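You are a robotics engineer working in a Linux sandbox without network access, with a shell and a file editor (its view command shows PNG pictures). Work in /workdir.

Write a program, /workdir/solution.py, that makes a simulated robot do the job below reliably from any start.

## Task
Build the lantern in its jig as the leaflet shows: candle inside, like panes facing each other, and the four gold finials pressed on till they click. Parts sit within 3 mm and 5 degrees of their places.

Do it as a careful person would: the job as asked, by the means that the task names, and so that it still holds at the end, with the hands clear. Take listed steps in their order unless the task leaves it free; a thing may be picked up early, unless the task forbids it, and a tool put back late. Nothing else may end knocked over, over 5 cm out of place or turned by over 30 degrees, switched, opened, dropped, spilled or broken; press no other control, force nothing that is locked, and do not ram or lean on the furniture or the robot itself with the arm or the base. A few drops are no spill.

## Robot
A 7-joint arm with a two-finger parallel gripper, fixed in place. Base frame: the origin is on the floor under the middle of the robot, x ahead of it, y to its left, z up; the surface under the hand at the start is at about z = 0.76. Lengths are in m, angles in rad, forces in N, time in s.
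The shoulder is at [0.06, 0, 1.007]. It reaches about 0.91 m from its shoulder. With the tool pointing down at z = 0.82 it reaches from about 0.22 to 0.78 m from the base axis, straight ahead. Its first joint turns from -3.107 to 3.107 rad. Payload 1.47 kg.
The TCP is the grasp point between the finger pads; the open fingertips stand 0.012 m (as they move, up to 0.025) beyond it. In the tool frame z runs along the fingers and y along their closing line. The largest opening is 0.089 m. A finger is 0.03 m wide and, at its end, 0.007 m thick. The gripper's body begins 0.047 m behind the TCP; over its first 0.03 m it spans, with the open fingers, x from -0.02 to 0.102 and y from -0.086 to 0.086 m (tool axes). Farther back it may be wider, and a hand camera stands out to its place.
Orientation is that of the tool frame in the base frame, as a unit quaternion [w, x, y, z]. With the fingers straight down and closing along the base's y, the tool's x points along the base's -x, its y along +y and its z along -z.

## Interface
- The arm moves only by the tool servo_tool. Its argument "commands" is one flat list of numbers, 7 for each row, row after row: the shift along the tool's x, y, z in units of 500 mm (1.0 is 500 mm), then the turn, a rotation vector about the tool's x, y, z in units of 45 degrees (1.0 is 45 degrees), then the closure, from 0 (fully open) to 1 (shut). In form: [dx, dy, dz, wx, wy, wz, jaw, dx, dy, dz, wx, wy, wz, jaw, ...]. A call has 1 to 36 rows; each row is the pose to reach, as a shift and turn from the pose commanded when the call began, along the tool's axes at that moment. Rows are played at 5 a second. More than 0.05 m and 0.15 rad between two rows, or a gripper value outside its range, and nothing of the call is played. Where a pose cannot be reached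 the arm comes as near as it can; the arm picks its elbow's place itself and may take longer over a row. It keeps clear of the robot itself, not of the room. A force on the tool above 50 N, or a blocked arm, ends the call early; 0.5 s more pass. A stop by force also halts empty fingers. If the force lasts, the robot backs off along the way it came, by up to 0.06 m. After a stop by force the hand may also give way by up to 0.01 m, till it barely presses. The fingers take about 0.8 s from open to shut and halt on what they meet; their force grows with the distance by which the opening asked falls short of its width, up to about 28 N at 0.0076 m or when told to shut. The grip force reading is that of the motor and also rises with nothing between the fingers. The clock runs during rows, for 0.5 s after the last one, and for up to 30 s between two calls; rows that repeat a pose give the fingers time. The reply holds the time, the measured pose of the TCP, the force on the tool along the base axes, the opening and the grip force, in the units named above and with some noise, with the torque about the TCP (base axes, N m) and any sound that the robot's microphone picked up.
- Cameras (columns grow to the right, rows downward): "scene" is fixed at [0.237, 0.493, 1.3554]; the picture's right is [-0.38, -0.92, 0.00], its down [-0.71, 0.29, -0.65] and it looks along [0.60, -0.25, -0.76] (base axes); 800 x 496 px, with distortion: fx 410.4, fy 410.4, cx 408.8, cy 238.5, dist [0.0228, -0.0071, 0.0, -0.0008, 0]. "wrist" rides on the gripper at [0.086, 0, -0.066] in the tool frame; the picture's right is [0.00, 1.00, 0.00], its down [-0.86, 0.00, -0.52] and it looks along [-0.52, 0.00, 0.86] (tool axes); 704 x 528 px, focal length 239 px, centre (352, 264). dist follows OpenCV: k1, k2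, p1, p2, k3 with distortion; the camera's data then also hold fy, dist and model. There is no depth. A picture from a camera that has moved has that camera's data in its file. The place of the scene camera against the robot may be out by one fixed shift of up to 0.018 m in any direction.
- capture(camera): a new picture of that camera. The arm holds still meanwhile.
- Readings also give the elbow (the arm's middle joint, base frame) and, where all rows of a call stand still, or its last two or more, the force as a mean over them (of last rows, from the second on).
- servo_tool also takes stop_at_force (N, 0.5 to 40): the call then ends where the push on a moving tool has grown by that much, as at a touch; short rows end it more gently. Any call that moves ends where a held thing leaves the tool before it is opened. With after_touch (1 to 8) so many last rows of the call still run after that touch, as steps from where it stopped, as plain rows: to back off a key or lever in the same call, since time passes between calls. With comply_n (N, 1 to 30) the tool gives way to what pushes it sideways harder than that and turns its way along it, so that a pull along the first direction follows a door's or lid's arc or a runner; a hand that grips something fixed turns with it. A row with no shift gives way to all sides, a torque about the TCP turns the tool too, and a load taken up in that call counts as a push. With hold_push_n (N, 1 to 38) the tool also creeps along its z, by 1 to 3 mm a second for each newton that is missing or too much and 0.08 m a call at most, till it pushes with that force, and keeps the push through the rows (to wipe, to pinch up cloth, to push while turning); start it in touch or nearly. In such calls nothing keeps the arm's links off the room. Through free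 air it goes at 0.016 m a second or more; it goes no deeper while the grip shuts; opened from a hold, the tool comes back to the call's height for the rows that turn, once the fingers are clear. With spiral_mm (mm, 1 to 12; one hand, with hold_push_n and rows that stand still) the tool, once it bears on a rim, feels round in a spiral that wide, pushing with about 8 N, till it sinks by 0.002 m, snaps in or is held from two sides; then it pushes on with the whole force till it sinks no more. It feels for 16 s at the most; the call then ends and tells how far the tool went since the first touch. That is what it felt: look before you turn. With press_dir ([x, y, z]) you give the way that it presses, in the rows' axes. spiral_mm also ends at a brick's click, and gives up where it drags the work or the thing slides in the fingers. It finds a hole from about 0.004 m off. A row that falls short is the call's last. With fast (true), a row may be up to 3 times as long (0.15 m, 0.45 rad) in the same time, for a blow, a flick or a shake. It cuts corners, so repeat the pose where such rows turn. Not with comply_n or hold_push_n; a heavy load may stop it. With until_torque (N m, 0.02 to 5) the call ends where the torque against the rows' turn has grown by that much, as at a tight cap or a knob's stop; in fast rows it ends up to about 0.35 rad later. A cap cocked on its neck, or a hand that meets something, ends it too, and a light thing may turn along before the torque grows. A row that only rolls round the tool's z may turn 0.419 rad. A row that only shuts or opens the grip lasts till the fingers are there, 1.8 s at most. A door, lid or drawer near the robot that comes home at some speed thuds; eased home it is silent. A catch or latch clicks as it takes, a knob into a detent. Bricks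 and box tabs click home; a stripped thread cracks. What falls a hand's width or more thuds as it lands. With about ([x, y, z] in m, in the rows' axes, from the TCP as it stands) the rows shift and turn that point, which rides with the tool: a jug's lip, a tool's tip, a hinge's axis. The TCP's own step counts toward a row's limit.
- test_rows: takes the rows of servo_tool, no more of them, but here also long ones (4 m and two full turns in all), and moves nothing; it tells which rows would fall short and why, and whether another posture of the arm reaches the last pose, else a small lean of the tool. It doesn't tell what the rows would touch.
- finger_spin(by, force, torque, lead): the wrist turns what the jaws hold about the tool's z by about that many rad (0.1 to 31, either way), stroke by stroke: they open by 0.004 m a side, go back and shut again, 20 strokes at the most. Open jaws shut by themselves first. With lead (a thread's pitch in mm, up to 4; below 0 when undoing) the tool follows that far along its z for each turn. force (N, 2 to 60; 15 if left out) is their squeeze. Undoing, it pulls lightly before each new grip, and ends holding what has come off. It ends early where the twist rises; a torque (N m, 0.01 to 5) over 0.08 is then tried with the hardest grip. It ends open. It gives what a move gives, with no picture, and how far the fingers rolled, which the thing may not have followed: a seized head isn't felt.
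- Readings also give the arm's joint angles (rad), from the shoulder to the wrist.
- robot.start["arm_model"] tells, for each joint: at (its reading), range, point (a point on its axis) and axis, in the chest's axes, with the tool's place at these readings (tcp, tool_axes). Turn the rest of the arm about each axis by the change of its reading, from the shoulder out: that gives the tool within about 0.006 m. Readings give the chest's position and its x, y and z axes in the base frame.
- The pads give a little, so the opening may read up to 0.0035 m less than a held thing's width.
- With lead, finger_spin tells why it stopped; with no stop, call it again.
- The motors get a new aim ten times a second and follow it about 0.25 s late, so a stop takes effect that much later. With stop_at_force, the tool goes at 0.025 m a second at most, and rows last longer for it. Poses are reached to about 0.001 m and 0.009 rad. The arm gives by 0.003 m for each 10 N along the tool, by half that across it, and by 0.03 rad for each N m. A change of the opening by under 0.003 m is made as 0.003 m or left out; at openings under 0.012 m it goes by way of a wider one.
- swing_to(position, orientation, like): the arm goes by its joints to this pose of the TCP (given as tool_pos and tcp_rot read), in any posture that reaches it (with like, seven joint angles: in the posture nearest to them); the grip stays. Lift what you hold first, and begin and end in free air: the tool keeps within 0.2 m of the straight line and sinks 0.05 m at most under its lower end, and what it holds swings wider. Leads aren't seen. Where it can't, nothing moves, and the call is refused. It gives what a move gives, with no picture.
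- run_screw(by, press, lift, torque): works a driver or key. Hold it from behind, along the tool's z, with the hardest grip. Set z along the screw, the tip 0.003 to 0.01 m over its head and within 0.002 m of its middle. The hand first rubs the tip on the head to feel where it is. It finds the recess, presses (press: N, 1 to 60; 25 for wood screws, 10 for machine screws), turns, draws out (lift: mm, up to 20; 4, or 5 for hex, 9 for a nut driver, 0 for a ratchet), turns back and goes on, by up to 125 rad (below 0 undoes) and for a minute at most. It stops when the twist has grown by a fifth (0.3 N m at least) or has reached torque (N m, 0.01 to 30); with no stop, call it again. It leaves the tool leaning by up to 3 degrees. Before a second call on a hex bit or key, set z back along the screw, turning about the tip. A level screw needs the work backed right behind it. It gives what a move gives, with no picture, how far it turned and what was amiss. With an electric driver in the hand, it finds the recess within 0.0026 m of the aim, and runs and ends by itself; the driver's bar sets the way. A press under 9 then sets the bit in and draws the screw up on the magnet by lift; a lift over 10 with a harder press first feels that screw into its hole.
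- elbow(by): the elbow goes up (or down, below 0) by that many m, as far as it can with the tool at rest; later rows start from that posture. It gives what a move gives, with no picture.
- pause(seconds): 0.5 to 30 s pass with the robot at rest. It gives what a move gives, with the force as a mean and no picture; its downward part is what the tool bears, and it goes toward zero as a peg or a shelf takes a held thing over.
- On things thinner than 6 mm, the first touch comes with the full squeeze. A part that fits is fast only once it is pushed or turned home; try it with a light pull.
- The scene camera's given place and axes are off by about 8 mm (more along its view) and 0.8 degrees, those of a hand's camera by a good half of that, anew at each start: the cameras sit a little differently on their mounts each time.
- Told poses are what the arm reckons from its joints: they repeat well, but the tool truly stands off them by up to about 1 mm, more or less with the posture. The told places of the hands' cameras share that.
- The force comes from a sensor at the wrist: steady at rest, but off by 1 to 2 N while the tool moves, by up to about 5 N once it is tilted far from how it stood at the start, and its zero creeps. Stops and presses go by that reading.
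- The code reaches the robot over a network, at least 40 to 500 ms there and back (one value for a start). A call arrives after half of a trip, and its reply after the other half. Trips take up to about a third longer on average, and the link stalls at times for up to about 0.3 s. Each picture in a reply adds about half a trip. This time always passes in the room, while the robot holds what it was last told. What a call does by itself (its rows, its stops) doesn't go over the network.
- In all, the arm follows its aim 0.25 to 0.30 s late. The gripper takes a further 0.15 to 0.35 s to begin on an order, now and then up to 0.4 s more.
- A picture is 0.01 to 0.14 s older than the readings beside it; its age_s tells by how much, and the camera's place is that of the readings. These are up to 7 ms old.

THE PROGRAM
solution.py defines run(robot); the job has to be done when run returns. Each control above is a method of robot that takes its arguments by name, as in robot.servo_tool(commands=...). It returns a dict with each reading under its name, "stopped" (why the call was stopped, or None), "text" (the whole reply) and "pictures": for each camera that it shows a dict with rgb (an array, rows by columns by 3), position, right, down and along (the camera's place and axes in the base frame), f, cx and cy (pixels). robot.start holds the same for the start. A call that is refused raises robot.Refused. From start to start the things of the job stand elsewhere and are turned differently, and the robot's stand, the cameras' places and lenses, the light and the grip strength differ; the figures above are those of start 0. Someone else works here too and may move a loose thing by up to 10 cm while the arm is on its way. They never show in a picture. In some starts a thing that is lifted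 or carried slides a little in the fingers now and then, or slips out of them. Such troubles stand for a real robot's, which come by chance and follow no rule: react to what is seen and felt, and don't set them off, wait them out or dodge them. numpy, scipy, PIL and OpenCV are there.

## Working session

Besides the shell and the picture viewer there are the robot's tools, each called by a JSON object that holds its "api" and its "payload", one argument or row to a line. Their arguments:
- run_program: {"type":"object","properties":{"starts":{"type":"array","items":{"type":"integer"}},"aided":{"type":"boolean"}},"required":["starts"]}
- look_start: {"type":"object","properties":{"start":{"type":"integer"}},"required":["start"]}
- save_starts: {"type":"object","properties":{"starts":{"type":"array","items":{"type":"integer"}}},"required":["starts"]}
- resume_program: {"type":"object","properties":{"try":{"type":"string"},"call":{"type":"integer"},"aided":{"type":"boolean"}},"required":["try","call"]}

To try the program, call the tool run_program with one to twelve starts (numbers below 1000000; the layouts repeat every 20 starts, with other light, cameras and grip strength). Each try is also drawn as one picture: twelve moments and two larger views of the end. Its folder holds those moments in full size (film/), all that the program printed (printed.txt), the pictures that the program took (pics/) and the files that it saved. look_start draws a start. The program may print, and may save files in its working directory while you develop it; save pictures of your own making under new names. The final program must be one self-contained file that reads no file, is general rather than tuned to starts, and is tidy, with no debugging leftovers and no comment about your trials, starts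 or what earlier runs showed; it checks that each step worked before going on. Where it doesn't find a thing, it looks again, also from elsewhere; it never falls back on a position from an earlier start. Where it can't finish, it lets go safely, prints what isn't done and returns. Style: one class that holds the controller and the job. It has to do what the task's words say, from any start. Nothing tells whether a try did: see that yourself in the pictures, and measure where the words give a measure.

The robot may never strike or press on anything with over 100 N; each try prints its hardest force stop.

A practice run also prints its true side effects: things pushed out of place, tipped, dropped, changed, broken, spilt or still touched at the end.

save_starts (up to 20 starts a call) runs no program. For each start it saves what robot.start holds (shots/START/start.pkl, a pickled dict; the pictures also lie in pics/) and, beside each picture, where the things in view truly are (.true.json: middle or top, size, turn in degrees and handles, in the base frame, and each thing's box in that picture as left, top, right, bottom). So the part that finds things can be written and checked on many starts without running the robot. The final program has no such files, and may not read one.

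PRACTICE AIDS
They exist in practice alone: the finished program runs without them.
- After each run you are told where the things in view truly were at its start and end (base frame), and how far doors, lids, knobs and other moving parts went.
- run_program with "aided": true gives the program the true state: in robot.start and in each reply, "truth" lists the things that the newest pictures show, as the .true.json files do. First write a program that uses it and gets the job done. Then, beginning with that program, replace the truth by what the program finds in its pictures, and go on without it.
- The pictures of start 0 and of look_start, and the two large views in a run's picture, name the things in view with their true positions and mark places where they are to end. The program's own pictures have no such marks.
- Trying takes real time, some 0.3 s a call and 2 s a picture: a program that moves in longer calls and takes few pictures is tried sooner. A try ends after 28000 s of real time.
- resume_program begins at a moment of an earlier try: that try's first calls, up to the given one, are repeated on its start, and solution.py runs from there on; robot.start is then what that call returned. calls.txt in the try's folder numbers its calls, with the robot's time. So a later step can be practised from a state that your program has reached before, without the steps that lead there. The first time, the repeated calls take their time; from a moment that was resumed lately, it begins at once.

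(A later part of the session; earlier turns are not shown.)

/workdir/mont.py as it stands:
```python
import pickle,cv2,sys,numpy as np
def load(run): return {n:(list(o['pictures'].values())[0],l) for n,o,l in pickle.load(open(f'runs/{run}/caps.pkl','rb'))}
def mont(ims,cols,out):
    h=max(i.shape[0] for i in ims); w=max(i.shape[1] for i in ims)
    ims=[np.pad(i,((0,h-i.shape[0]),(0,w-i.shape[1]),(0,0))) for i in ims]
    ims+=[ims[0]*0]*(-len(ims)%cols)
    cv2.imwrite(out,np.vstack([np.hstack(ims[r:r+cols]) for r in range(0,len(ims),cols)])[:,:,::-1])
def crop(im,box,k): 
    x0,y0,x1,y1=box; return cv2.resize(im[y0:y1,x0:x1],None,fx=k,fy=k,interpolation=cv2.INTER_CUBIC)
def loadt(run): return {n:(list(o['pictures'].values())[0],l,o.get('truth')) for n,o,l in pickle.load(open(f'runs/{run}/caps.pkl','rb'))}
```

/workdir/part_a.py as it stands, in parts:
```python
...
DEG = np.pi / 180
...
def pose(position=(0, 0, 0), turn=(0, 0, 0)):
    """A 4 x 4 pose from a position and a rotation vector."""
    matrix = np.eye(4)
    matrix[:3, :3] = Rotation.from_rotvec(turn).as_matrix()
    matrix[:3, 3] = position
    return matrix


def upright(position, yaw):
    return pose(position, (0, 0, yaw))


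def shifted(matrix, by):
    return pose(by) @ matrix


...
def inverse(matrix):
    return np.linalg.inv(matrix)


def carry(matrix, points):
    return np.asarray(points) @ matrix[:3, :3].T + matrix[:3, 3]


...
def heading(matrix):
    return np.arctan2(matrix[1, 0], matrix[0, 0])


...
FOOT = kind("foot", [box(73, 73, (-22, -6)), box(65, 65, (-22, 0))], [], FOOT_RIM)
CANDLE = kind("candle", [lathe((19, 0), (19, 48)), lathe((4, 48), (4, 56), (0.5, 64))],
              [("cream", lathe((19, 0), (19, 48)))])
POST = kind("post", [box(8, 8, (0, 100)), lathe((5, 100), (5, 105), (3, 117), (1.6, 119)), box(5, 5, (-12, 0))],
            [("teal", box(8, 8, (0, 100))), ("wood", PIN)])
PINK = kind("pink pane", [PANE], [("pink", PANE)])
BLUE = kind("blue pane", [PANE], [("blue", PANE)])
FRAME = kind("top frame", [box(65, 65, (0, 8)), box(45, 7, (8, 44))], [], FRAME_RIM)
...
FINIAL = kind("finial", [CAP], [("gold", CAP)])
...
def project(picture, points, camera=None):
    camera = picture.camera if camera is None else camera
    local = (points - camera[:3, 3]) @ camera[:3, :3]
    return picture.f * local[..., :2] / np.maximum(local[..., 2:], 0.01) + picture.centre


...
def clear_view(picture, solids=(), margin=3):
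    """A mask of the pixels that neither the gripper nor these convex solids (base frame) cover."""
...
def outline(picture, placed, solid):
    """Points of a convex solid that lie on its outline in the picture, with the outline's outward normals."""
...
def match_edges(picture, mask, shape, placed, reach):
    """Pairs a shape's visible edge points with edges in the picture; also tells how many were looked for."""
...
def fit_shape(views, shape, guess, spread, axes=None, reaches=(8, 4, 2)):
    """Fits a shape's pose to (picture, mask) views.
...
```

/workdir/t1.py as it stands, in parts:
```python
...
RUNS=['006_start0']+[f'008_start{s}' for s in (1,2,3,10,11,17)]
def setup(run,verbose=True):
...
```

View /workdir/v/m.png

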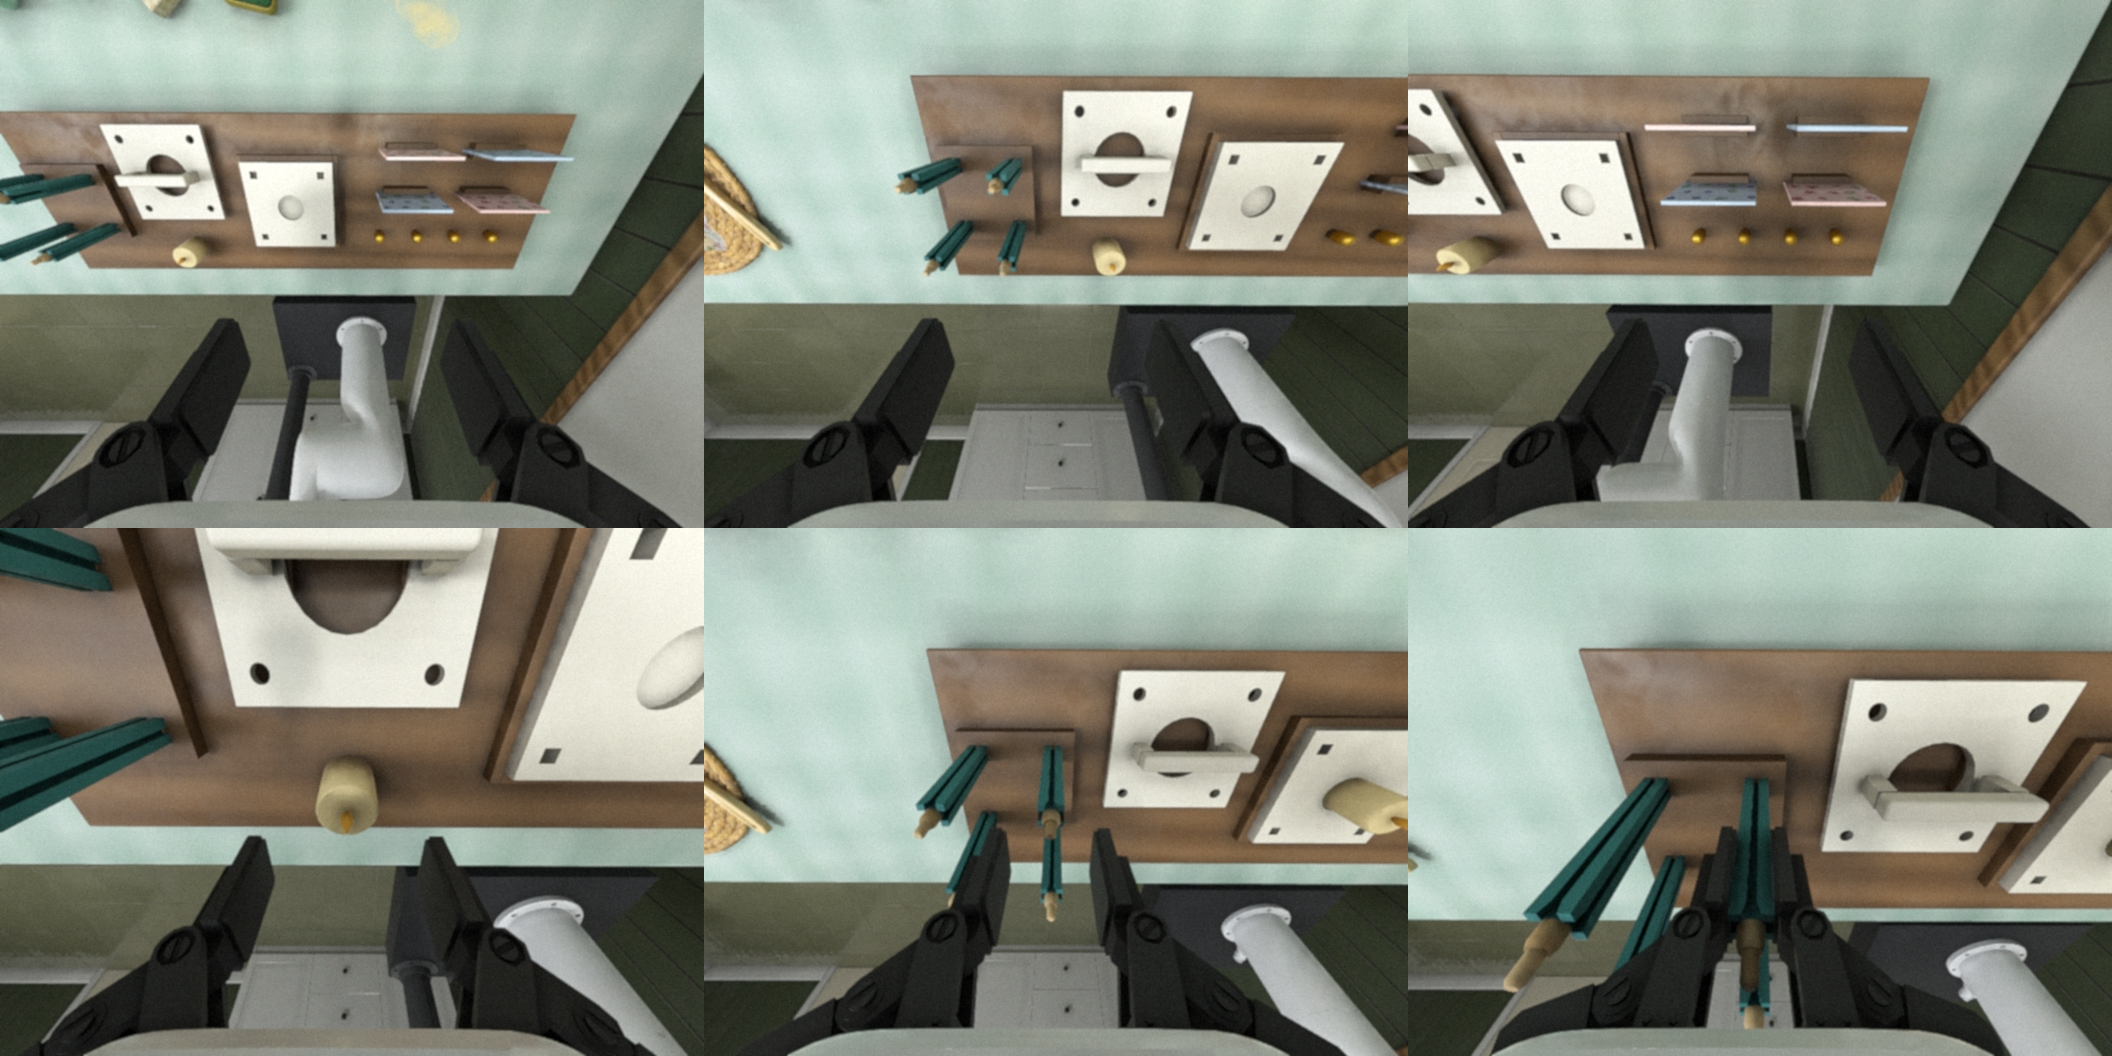

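View /workdir/v/m2.png

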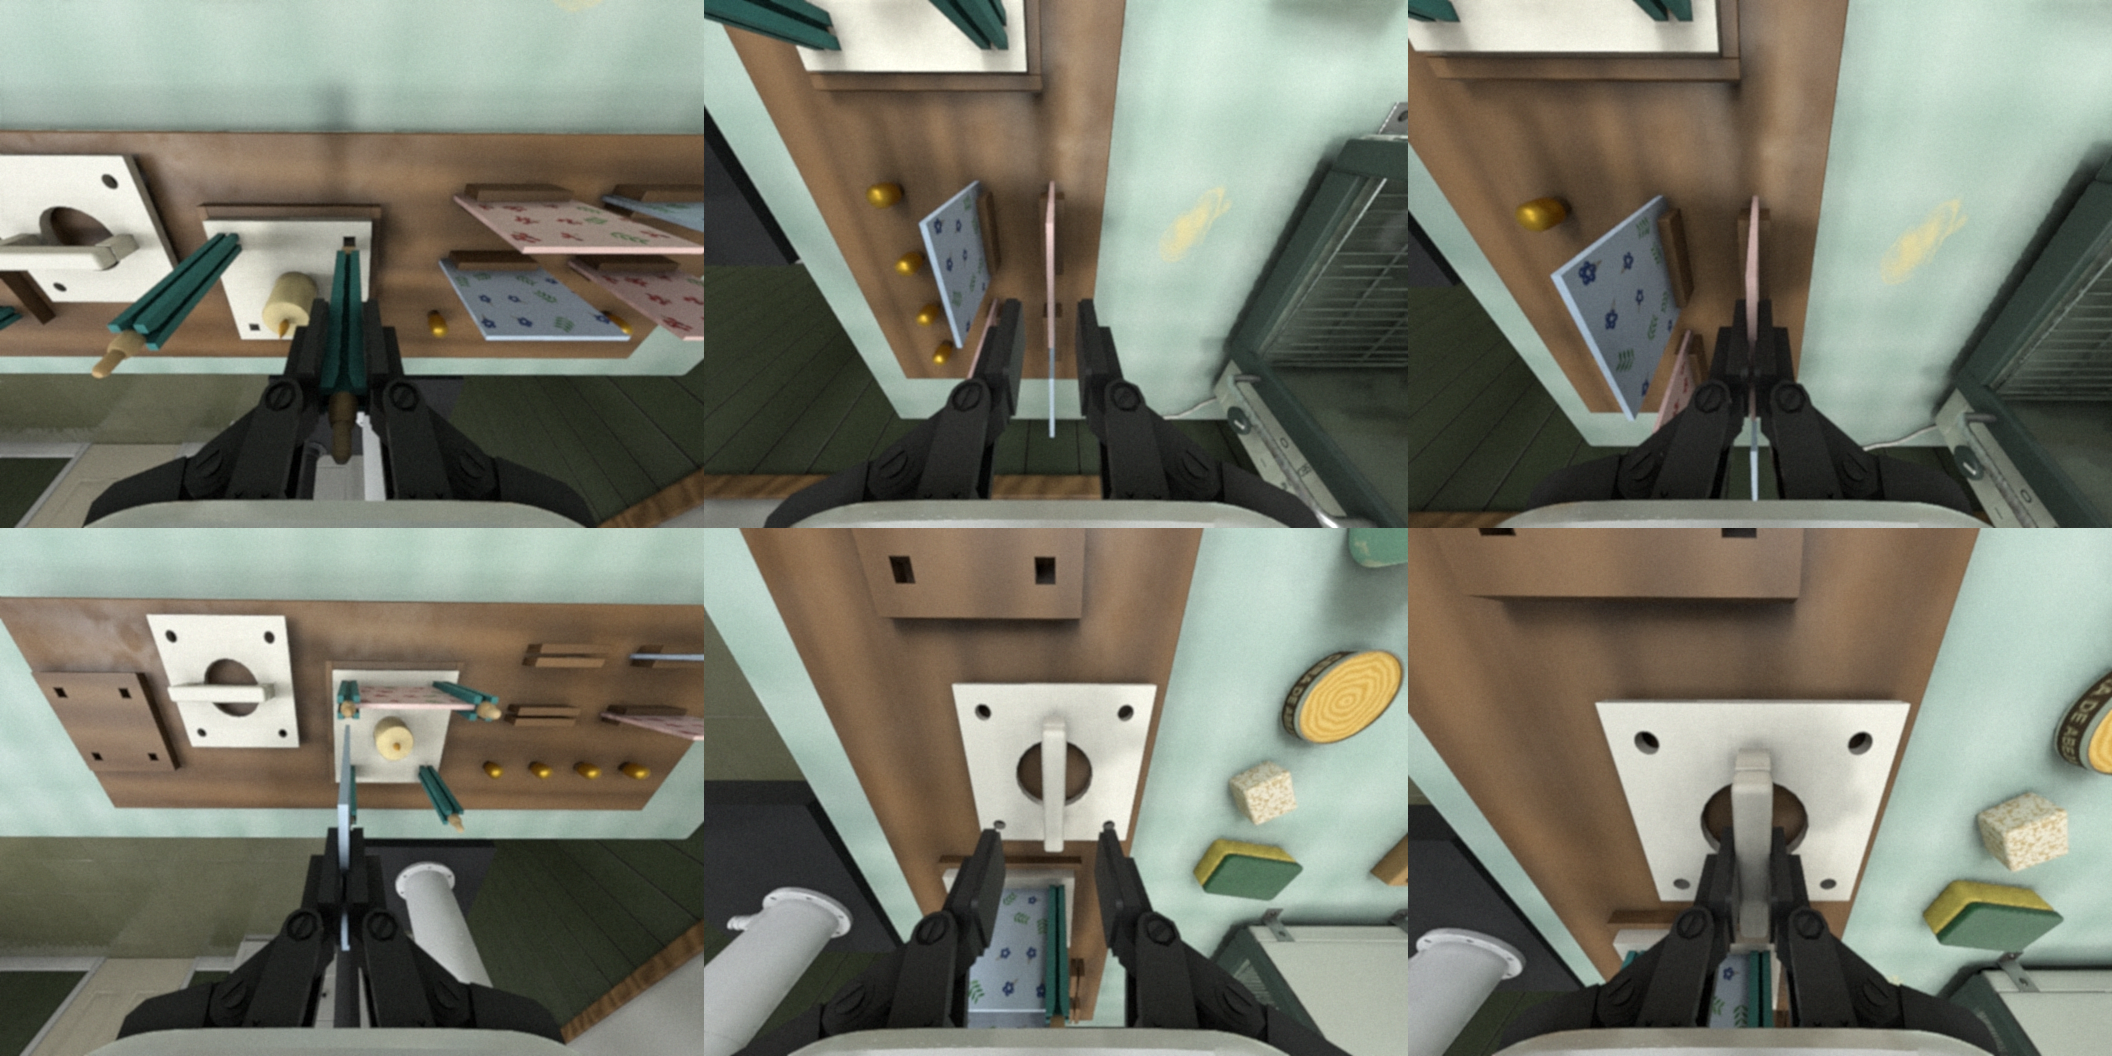

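View /workdir/v/m3.png

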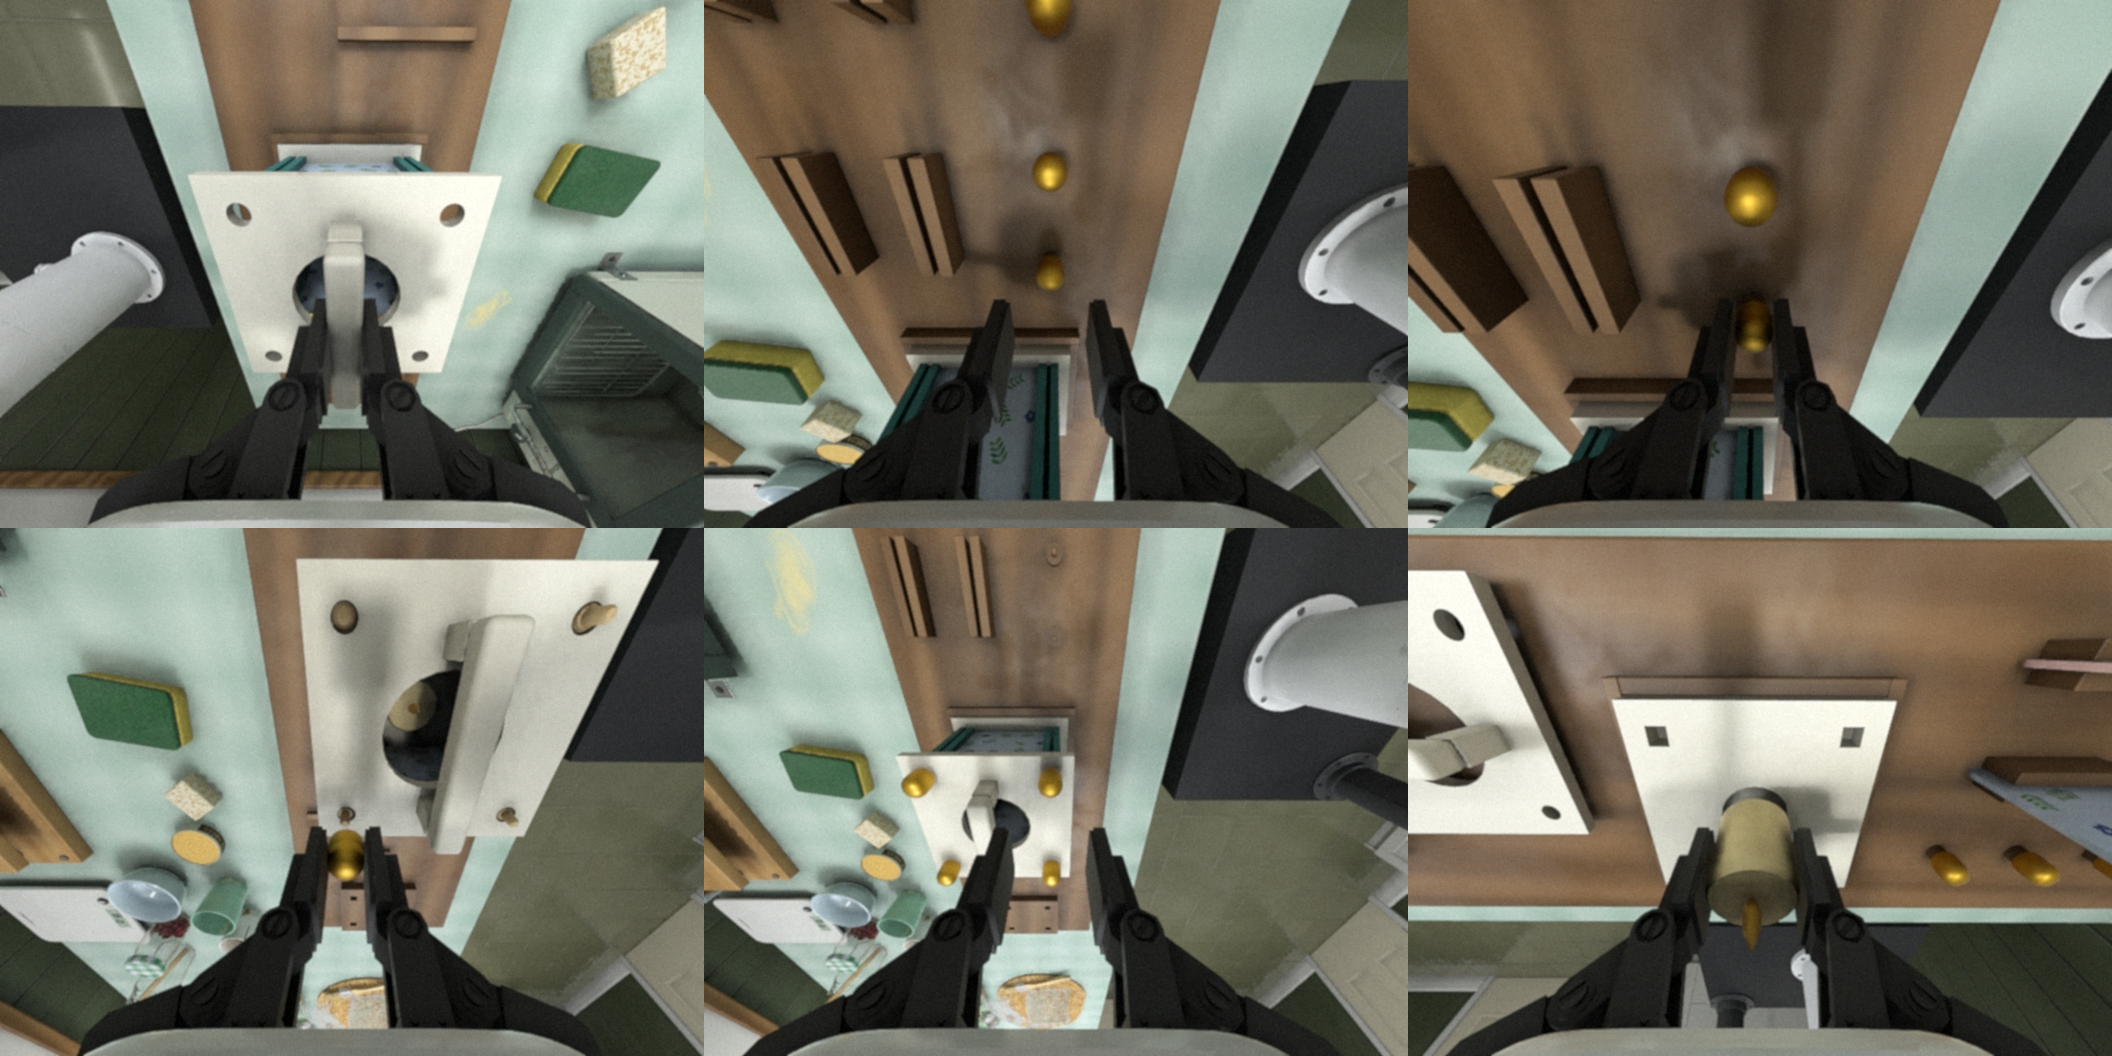

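```bash
cd /workdir; cat > t3.py <<'E'
from t1 import *
D,F,foot,pic=setup('008_start1')
for t in D['survey'][2]: print({k:v for k,v in t.items() if k!='box'})
print([t for t in D['post1_hover'][2] if 'post' in t['name']])
print(D['post1_hover'][1]['text'])
E
python t3.py
```

```text
008_start1 [ 2.69 -1.39  4.84] [ 3.13  0.52 -3.26] [ 0.37 -0.25 -1.75] 0.7 1.0 0.1
{'name': 'battery candle', 'centre': [0.345, 0.295, 0.832], 'size': [0.038, 0.038, 0.064], 'yaw': -90.0, 'tilt': 0, 'foot_top_z': [0.8, 0.864]}
{'name': 'grooved post', 'centre': [0.385, 0.485, 0.866], 'size': [0.016, 0.016, 0.131], 'yaw': -90.0, 'tilt': 0, 'foot_top_z': [0.801, 0.932]}
{'name': 'grooved post', 'centre': [0.385, 0.415, 0.866], 'size': [0.016, 0.016, 0.131], 'yaw': -90.0, 'tilt': 0, 'foot_top_z': [0.801, 0.932]}
{'name': 'grooved post', 'centre': [0.46, 0.485, 0.866], 'size': [0.016, 0.016, 0.131], 'yaw': -90.0, 'tilt': 0, 'foot_top_z': [0.801, 0.932]}
{'name': 'grooved post', 'centre': [0.46, 0.415, 0.866], 'size': [0.016, 0.016, 0.131], 'yaw': -90.0, 'tilt': 0, 'foot_top_z': [0.801, 0.932]}
{'name': 'pink lantern pane', 'centre': [0.5, -0.055, 0.848], 'size': [0.086, 0.003, 0.096], 'yaw': -90.0, 'tilt': 0, 'foot_top_z': [0.8, 0.896]}
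{'name': 'blue lantern pane', 'centre': [0.5, -0.175, 0.848], 'size': [0.086, 0.003, 0.096], 'yaw': -90.0, 'tilt': 0, 'foot_top_z': [0.8, 0.896]}
{'name': 'blue lantern pane', 'centre': [0.44, -0.055, 0.848], 'size': [0.086, 0.003, 0.096], 'yaw': -90.0, 'tilt': 0, 'foot_top_z': [0.8, 0.896]}
{'name': 'pink lantern pane', 'centre': [0.44, -0.175, 0.848], 'size': [0.086, 0.003, 0.096], 'yaw': -90.0, 'tilt': 0, 'foot_top_z': [0.8, 0.896]}
{'name': 'lantern top frame', 'centre': [0.465, 0.295, 0.83], 'size': [0.13, 0.13, 0.044], 'yaw': -90.0, 'tilt': 0, 'foot_top_z': [0.808, 0.852]}
{'name': 'gilt finial', 'centre': [0.37, -0.02, 0.818], 'size': [0.018, 0.018, 0.021], 'yaw': -90.0, 'tilt': 0, 'foot_top_z': [0.808, 0.829]}
{'name': 'gilt finial', 'centre': [0.37, -0.082, 0.818], 'size': [0.018, 0.018, 0.021], 'yaw': -90.0, 'tilt': 0, 'foot_top_z': [0.808, 0.829]}
{'name': 'gilt finial', 'centre': [0.37, -0.144, 0.818], 'size': [0.018, 0.018, 0.021], 'yaw': -90.0, 'tilt': 0, 'foot_top_z': [0.808, 0.829]}
{'name': 'gilt finial', 'centre': [0.37, -0.206, 0.818], 'size': [0.018, 0.018, 0.021], 'yaw': -90.0, 'tilt': 0, 'foot_top_z': [0.808, 0.829]}
{'name': 'lantern foot', 'centre': [0.42, 0.12, 0.811], 'size': [0.13, 0.13, 0.022], 'yaw': -90.0, 'tilt': 0, 'foot_top_z': [0.8, 0.822]}
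{'name': 'lantern work board', 'centre': [0.42, 0.12, 0.792], 'size': [0.8, 0.25, 0.064], 'yaw': -90.0, 'tilt': 0, 'foot_top_z': [0.76, 0.824]}
[{'name': 'grooved post', 'centre': [0.385, 0.485, 0.866], 'size': [0.016, 0.016, 0.131], 'yaw': -90.0, 'tilt': 0, 'foot_top_z': [0.801, 0.932]}, {'name': 'grooved post', 'centre': [0.385, 0.415, 0.866], 'size': [0.016, 0.016, 0.131], 'yaw': -90.0, 'tilt': 0, 'foot_top_z': [0.801, 0.932]}, {'name': 'grooved post', 'centre': [0.467, 0.073, 0.902], 'size': [0.016, 0.016, 0.131], 'yaw': -90.0, 'tilt': 0, 'foot_top_z': [0.836, 0.967]}, {'name': 'grooved post', 'centre': [0.468, 0.168, 0.874], 'size': [0.016, 0.016, 0.131], 'yaw': -90.0, 'tilt': 0, 'foot_top_z': [0.809, 0.94]}]
t: 120.5
tool_pos: [0.4675, 0.0728, 0.9347]
tcp_rot: [0.0, 1.0, 0.0, -0.001]
wrist_force: [0.3, -0.2, -0.2]
torque: [0.02, 0.04, -0.01]
grip_width: 0.016
grasp_force: 23.5
joint angles: [0.082, -0.147, 0.091, 2.297, 0.016, 0.991, 0.164]
elbow: [0.0678, 0.0049, 1.304]
joints allow a turn about the tool's z of: [2.967, -3.142]
chest position: [-0.0001, 0.0001, 1.007]
chest axes: [[1.0, 0.0, 0.0], [0.0, 1.0, 0.0], [0.0, 0.0, 1.0]]
```

```bash
cd /workdir; cat > t3.py <<'E'
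from t1 import *
rng=np.random.default_rng(0)
KIND={'battery candle':(CANDLE,.032),'grooved post':(POST,.0535),'pink lantern pane':(PINK,.048),'blue lantern pane':(BLUE,.048),'lantern top frame':(FRAME,.022),'gilt finial':(FINIAL,.0105),'lantern foot':(FOOT,-.011)}
def things(T):
    return [(KIND[t['name']][0],upright(np.array(t['centre'])-[0,0,KIND[t['name']][1]],t['yaw']*DEG)) for t in T if t['name'] in KIND]
def draw(p,shape,placed,mask=None,k=4,half=(50,70)):
    c=project(p,carry(placed,np.vstack(shape.solids))).mean(0)
    x0,y0=int(np.clip(c[0]-half[0],0,704-2*half[0])),int(np.clip(c[1]-half[1],0,528-2*half[1]))
    im=crop((255*(p.rgb/255)**.7).astype(np.uint8),(x0,y0,x0+2*half[0],y0+2*half[1]),k).copy()
    if mask is None: mask=clear_view(p)
    f=lambda q:tuple(int(v) for v in np.round((q-(x0,y0)+.5)*k-.5))
    for col,s in shape.outlines:
        pts,n=outline(p,placed,s)
        for q in project(p,carry(placed,pts)): cv2.circle(im,f(q),1,(255,0,0),-1)
    for q in project(p,carry(placed,shape.rim[:,:3])): cv2.circle(im,f(q),1,(255,0,0),-1)
    pairs,_=match_edges(p,mask,shape,placed,2)
    for q in pairs[:,3:5]: cv2.circle(im,f(q),1,(0,255,0),-1)
    return im
def nearest(th,kinds,p):
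    c=[t for t in th if t[0] in kinds]
    return min(c,key=lambda t:np.linalg.norm(t[1][:2,3]-p[:2]))
NAMES={'candle':[CANDLE],'post':[POST],'pane':[PINK,BLUE],'frame':[FRAME],'fin':[FINIAL]}
if __name__=='__main__':
  stage=sys.argv[1]; ims=[]
  for run in RUNS:
    D,F,foot,pic=setup(run)
    dz=foot[2,3]-.822
    for n in D:
        if not n.endswith(stage): continue
        base=n.split('_')[0].rstrip('0123'); p=pic(n); th=things(D[n][2])
        try: k,P=nearest(th,NAMES[base],p.tool[:3,3])
        except ValueError: print(n,'none'); continue
        G=shifted(P,[*rng.normal(0,.002,2),dz])
        mask=clear_view(p)
        t=time.time()
        r=fit_shape([(p,mask)],k,G,[.004,.004,0,0,0,(0 if k in(CANDLE,FINIAL) else 3*DEG)])
        print(f'  {n:14s}',(r.pose[:3,3]-P[:3,3])*1e3,round(heading(inverse(P)@r.pose)/DEG,1),r.matched,round(r.share,2),round(time.time()-t,2))
        if run==RUNS[int(sys.argv[2])] and n[-6] not in '23': ims.append(draw(p,k,r.pose,half=(60,90) if k is not FRAME else (120,90),k=4 if k is not FRAME else 2))
  mont(ims,4,'v/m.png')
E
python t3.py look 1
```

```text
006_start0 [ 0.91 -2.39 -0.1 ] [ 5.16 -2.47 -2.31] [ 0.37 -0.26 -1.25] -1.9 1.0 0.1
  candle_look    [ 2.96 -0.15 -1.25] 0.0 63 0.68 0.03
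  post0_look     [-0.59 -0.26 -1.25] -0.2 68 0.79 0.04
  post1_look     [-0.66 -0.16 -1.25] 0.3 69 0.8 0.04
  post2_look     [-0.29 -0.19 -1.25] 0.2 70 0.81 0.04
  post3_look     [-0.43 -0.16 -1.25] 0.3 70 0.81 0.04
  pane0_look     [ 0.28 -1.22 -1.25] -0.0 59 1.0 0.02
  pane1_look     [ 0.28 -1.27 -1.25] -0.1 59 1.0 0.02
  pane2_look     [ 0.3  -1.04 -1.25] -0.1 59 1.0 0.02
  pane3_look     [ 0.45 -1.6  -1.25] -0.1 59 1.0 0.02
  frame_look     [ 0.31 -0.28 -1.25] -0.1 80 0.88 0.01
  fin0_look      [ 0.34  0.79 -1.25] 0.0 40 0.91 0.02
  fin1_look      [ 0.45  0.14 -1.25] 0.0 35 0.8 0.03
  fin2_look      [ 0.33  0.1  -1.25] 0.0 37 0.84 0.02
  fin3_look      [ 0.32  0.25 -1.25] 0.0 41 0.93 0.03
008_start1 [ 2.69 -1.39  4.84] [ 3.13  0.52 -3.26] [ 0.37 -0.25 -1.75] 0.7 1.0 0.1
  candle_look    [ 3.46 -0.24 -1.75] 0.0 60 0.65 0.03
  post0_look     [-0.83 -0.22 -1.75] 0.7 53 0.62 0.04
  post1_look     [-0.3  -0.74 -1.75] 0.6 51 0.59 0.04
  post2_look     [-0.33 -0.4  -1.75] 0.6 57 0.66 0.03
  post3_look     [ 0.11 -0.58 -1.75] -0.1 52 0.6 0.03
  pane0_look     [-0.31 -0.32 -1.75] 0.1 59 1.0 0.02
  pane1_look     [ 0.11 -0.05 -1.75] 0.1 58 0.98 0.02
  pane2_look     [-0.1  -0.31 -1.75] 0.2 59 1.0 0.02
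  pane3_look     [ 0.25 -0.13 -1.75] 0.0 59 1.0 0.02
  frame_look     [ 0.6  -0.19 -1.75] 0.1 90 0.98 0.01
  fin0_look      [ 0.49  0.58 -1.75] 0.0 36 0.82 0.02
  fin1_look      [ 0.34 -0.33 -1.75] 0.0 33 0.75 0.03
  fin2_look      [-0.28  0.02 -1.75] 0.0 34 0.77 0.02
  fin3_look      [ 0.19  0.59 -1.75] 0.0 31 0.7 0.02
008_start2 [ 1.44 -4.02  6.15] [10.16  2.07 -0.98] [ 0.63  0.15 -1.09] 0.5 1.0 0.1
  candle_look    [ 3.19  0.44 -1.09] 0.0 68 0.72 0.02
  post0_look     [-0.55  0.44 -1.09] 0.4 63 0.71 0.04
  post1_look     [-0.42  0.33 -1.09] 0.6 66 0.74 0.04
  post2_look     [-0.31  0.22 -1.09] 0.2 69 0.78 0.04
  post3_look     [-0.3   0.36 -1.09] 0.1 68 0.76 0.04
  pane0_look     [ 0.74 -0.81 -1.09] 0.1 59 1.0 0.02
  pane1_look     [ 0.44 -0.63 -1.09] 0.0 59 1.0 0.02
  pane2_look     [ 0.62 -0.22 -1.09] -0.0 59 1.0 0.02
  pane3_look     [ 0.38 -0.58 -1.09] 0.1 59 1.0 0.02
  frame_look     [ 0.52  0.8  -1.09] 0.0 93 0.98 0.01
  fin0_look      [ 0.64  1.2  -1.09] 0.0 38 0.86 0.02
  fin1_look      [ 0.23 -0.08 -1.09] 0.0 31 0.7 0.03
  fin2_look      [ 0.32  0.91 -1.09] 0.0 34 0.77 0.02
  fin3_look      [ 0.36  0.61 -1.09] 0.0 35 0.8 0.02
008_start3 [0.89 5.83 6.44] [-5.    0.51  3.46] [-0.27 -0.21 -1.22] 1.0 1.0 0.1
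  candle_look    [ 1.97  0.03 -1.22] 0.0 65 0.71 0.02
  post0_look     [-0.97 -0.46 -1.22] 0.0 67 0.75 0.04
  post1_look     [-0.83 -0.33 -1.22] -0.1 66 0.74 0.04
  post2_look     [-0.96 -0.4  -1.22] -0.2 74 0.8 0.04
  post3_look     [-0.61 -0.29 -1.22] -0.5 67 0.74 0.04
  pane0_look     [-0.52 -0.9  -1.22] 0.1 59 1.0 0.02
  pane1_look     [-0.48 -0.54 -1.22] -0.0 59 1.0 0.02
  pane2_look     [-0.72 -0.89 -1.22] 0.0 59 1.0 0.04
  pane3_look     [-0.31 -0.56 -1.22] 0.1 59 1.0 0.02
  frame_look     [ 0.09  0.04 -1.22] 0.1 74 0.97 0.01
  fin0_look      [-0.08  0.93 -1.22] 0.0 42 0.98 0.02
  fin1_look      [ 0.    0.83 -1.22] 0.0 33 0.75 0.03
  fin2_look      [-0.27  0.95 -1.22] 0.0 37 0.84 0.03
  fin3_look      [-0.41  0.68 -1.22] 0.0 38 0.86 0.03
008_start10 [ 3.19 -1.7   4.1 ] [ 0.46 -7.56  8.39] [ 0.39  0.18 -1.99] -1.9 1.0 0.1
  candle_look    [ 2.9  -0.02 -1.99] 0.0 64 0.7 0.02
  post0_look     [ 0.09  0.51 -1.99] 0.1 51 0.61 0.04
  post1_look     [-1.22  0.89 -1.99] -0.3 58 0.81 0.04
  post2_look     [-1.61  2.73 -1.99] 0.9 82 0.71 0.05
  post3_look     [ 1.68  0.73 -1.99] -4.5 14 0.15 0.04
  pane0_look     [ 0.2  -0.67 -1.99] -0.1 59 1.0 0.02
  pane1_look     [-0.2   0.23 -1.99] 0.0 59 1.0 0.02
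  pane2_look     [ 0.36 -0.89 -1.99] 0.0 59 1.0 0.02
  pane3_look     [-0.44  0.56 -1.99] 0.0 53 0.9 0.02
  frame_look     [ 0.52  0.52 -1.99] -0.2 78 0.85 0.01
  fin0_look      [-1.08  3.54 -1.99] 0.0 14 0.32 0.03
  fin1_look      [-0.68  0.16 -1.99] 0.0 37 0.84 0.02
  fin2_look      [-0.34  0.14 -1.99] 0.0 38 0.86 0.02
  fin3_look      [-0.04  0.39 -1.99] 0.0 39 0.89 0.02
008_start11 [-2.89  0.42 -3.85] [-9.81 -5.79  8.76] [-0.   -0.28 -1.03] -0.9 1.0 0.1
  candle_look    [ 2.72 -0.26 -1.03] 0.0 61 0.66 0.02
  post0_look     [-0.94 -0.59 -1.03] -0.0 56 0.66 0.04
  post1_look     [-0.82 -0.36 -1.03] -0.3 54 0.64 0.04
  post2_look     [-0.82 -0.19 -1.03] 0.3 61 0.72 0.04
  post3_look     [-0.62 -0.27 -1.03] 0.1 59 0.69 0.04
  pane0_look     [ 0.1  -0.92 -1.03] -0.1 59 1.0 0.02
  pane1_look     [ 0.26 -1.14 -1.03] -0.2 58 0.98 0.02
  pane2_look     [ 0.39 -1.23 -1.03] -0.3 45 0.76 0.02
  pane3_look     [ 0.36 -0.83 -1.03] -0.4 48 0.81 0.02
  frame_look     [ 0.11 -0.2  -1.03] 0.0 78 0.96 0.01
  fin0_look      [-0.2   0.23 -1.03] 0.0 35 0.83 0.02
  fin1_look      [-0.21 -0.42 -1.03] 0.0 30 0.71 0.02
  fin2_look      [-0.19 -0.01 -1.03] 0.0 32 0.76 0.03
  fin3_look      [-0.07  0.35 -1.03] 0.0 35 0.8 0.02
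008_start17 [ 0.05 -1.85  3.21] [-3.65 -4.23 -0.09] [ 0.29  0.42 -1.21] -0.1 1.0 0.1
  candle_look    [ 2.93  0.42 -1.21] 0.0 56 0.61 0.02
  post0_look     [-0.86  0.37 -1.21] 0.5 61 0.71 0.03
  post1_look     [-0.72 -0.01 -1.21] 0.4 66 0.77 0.04
  post2_look     [-0.95  0.29 -1.21] 0.0 69 0.79 0.03
  post3_look     [-0.18  0.24 -1.21] 0.3 65 0.75 0.04
  pane0_look     [-0.11  0.52 -1.21] -0.1 59 1.0 0.02
  pane1_look     [ 0.25 -0.72 -1.21] -0.1 59 1.0 0.02
  pane2_look     [-0.1   0.38 -1.21] -0.1 58 0.98 0.02
  pane3_look     [ 0.03 -0.59 -1.21] -0.1 59 1.0 0.02
  frame_look     [ 0.22  0.37 -1.21] -0.0 86 0.98 0.01
  fin0_look      [ 0.33  1.05 -1.21] 0.0 35 0.8 0.02
  fin1_look      [-0.12  0.7  -1.21] 0.0 32 0.73 0.03
  fin2_look      [ 0.45  0.88 -1.21] 0.0 35 0.8 0.02
  fin3_look      [ 0.24  0.78 -1.21] 0.0 36 0.82 0.03
```

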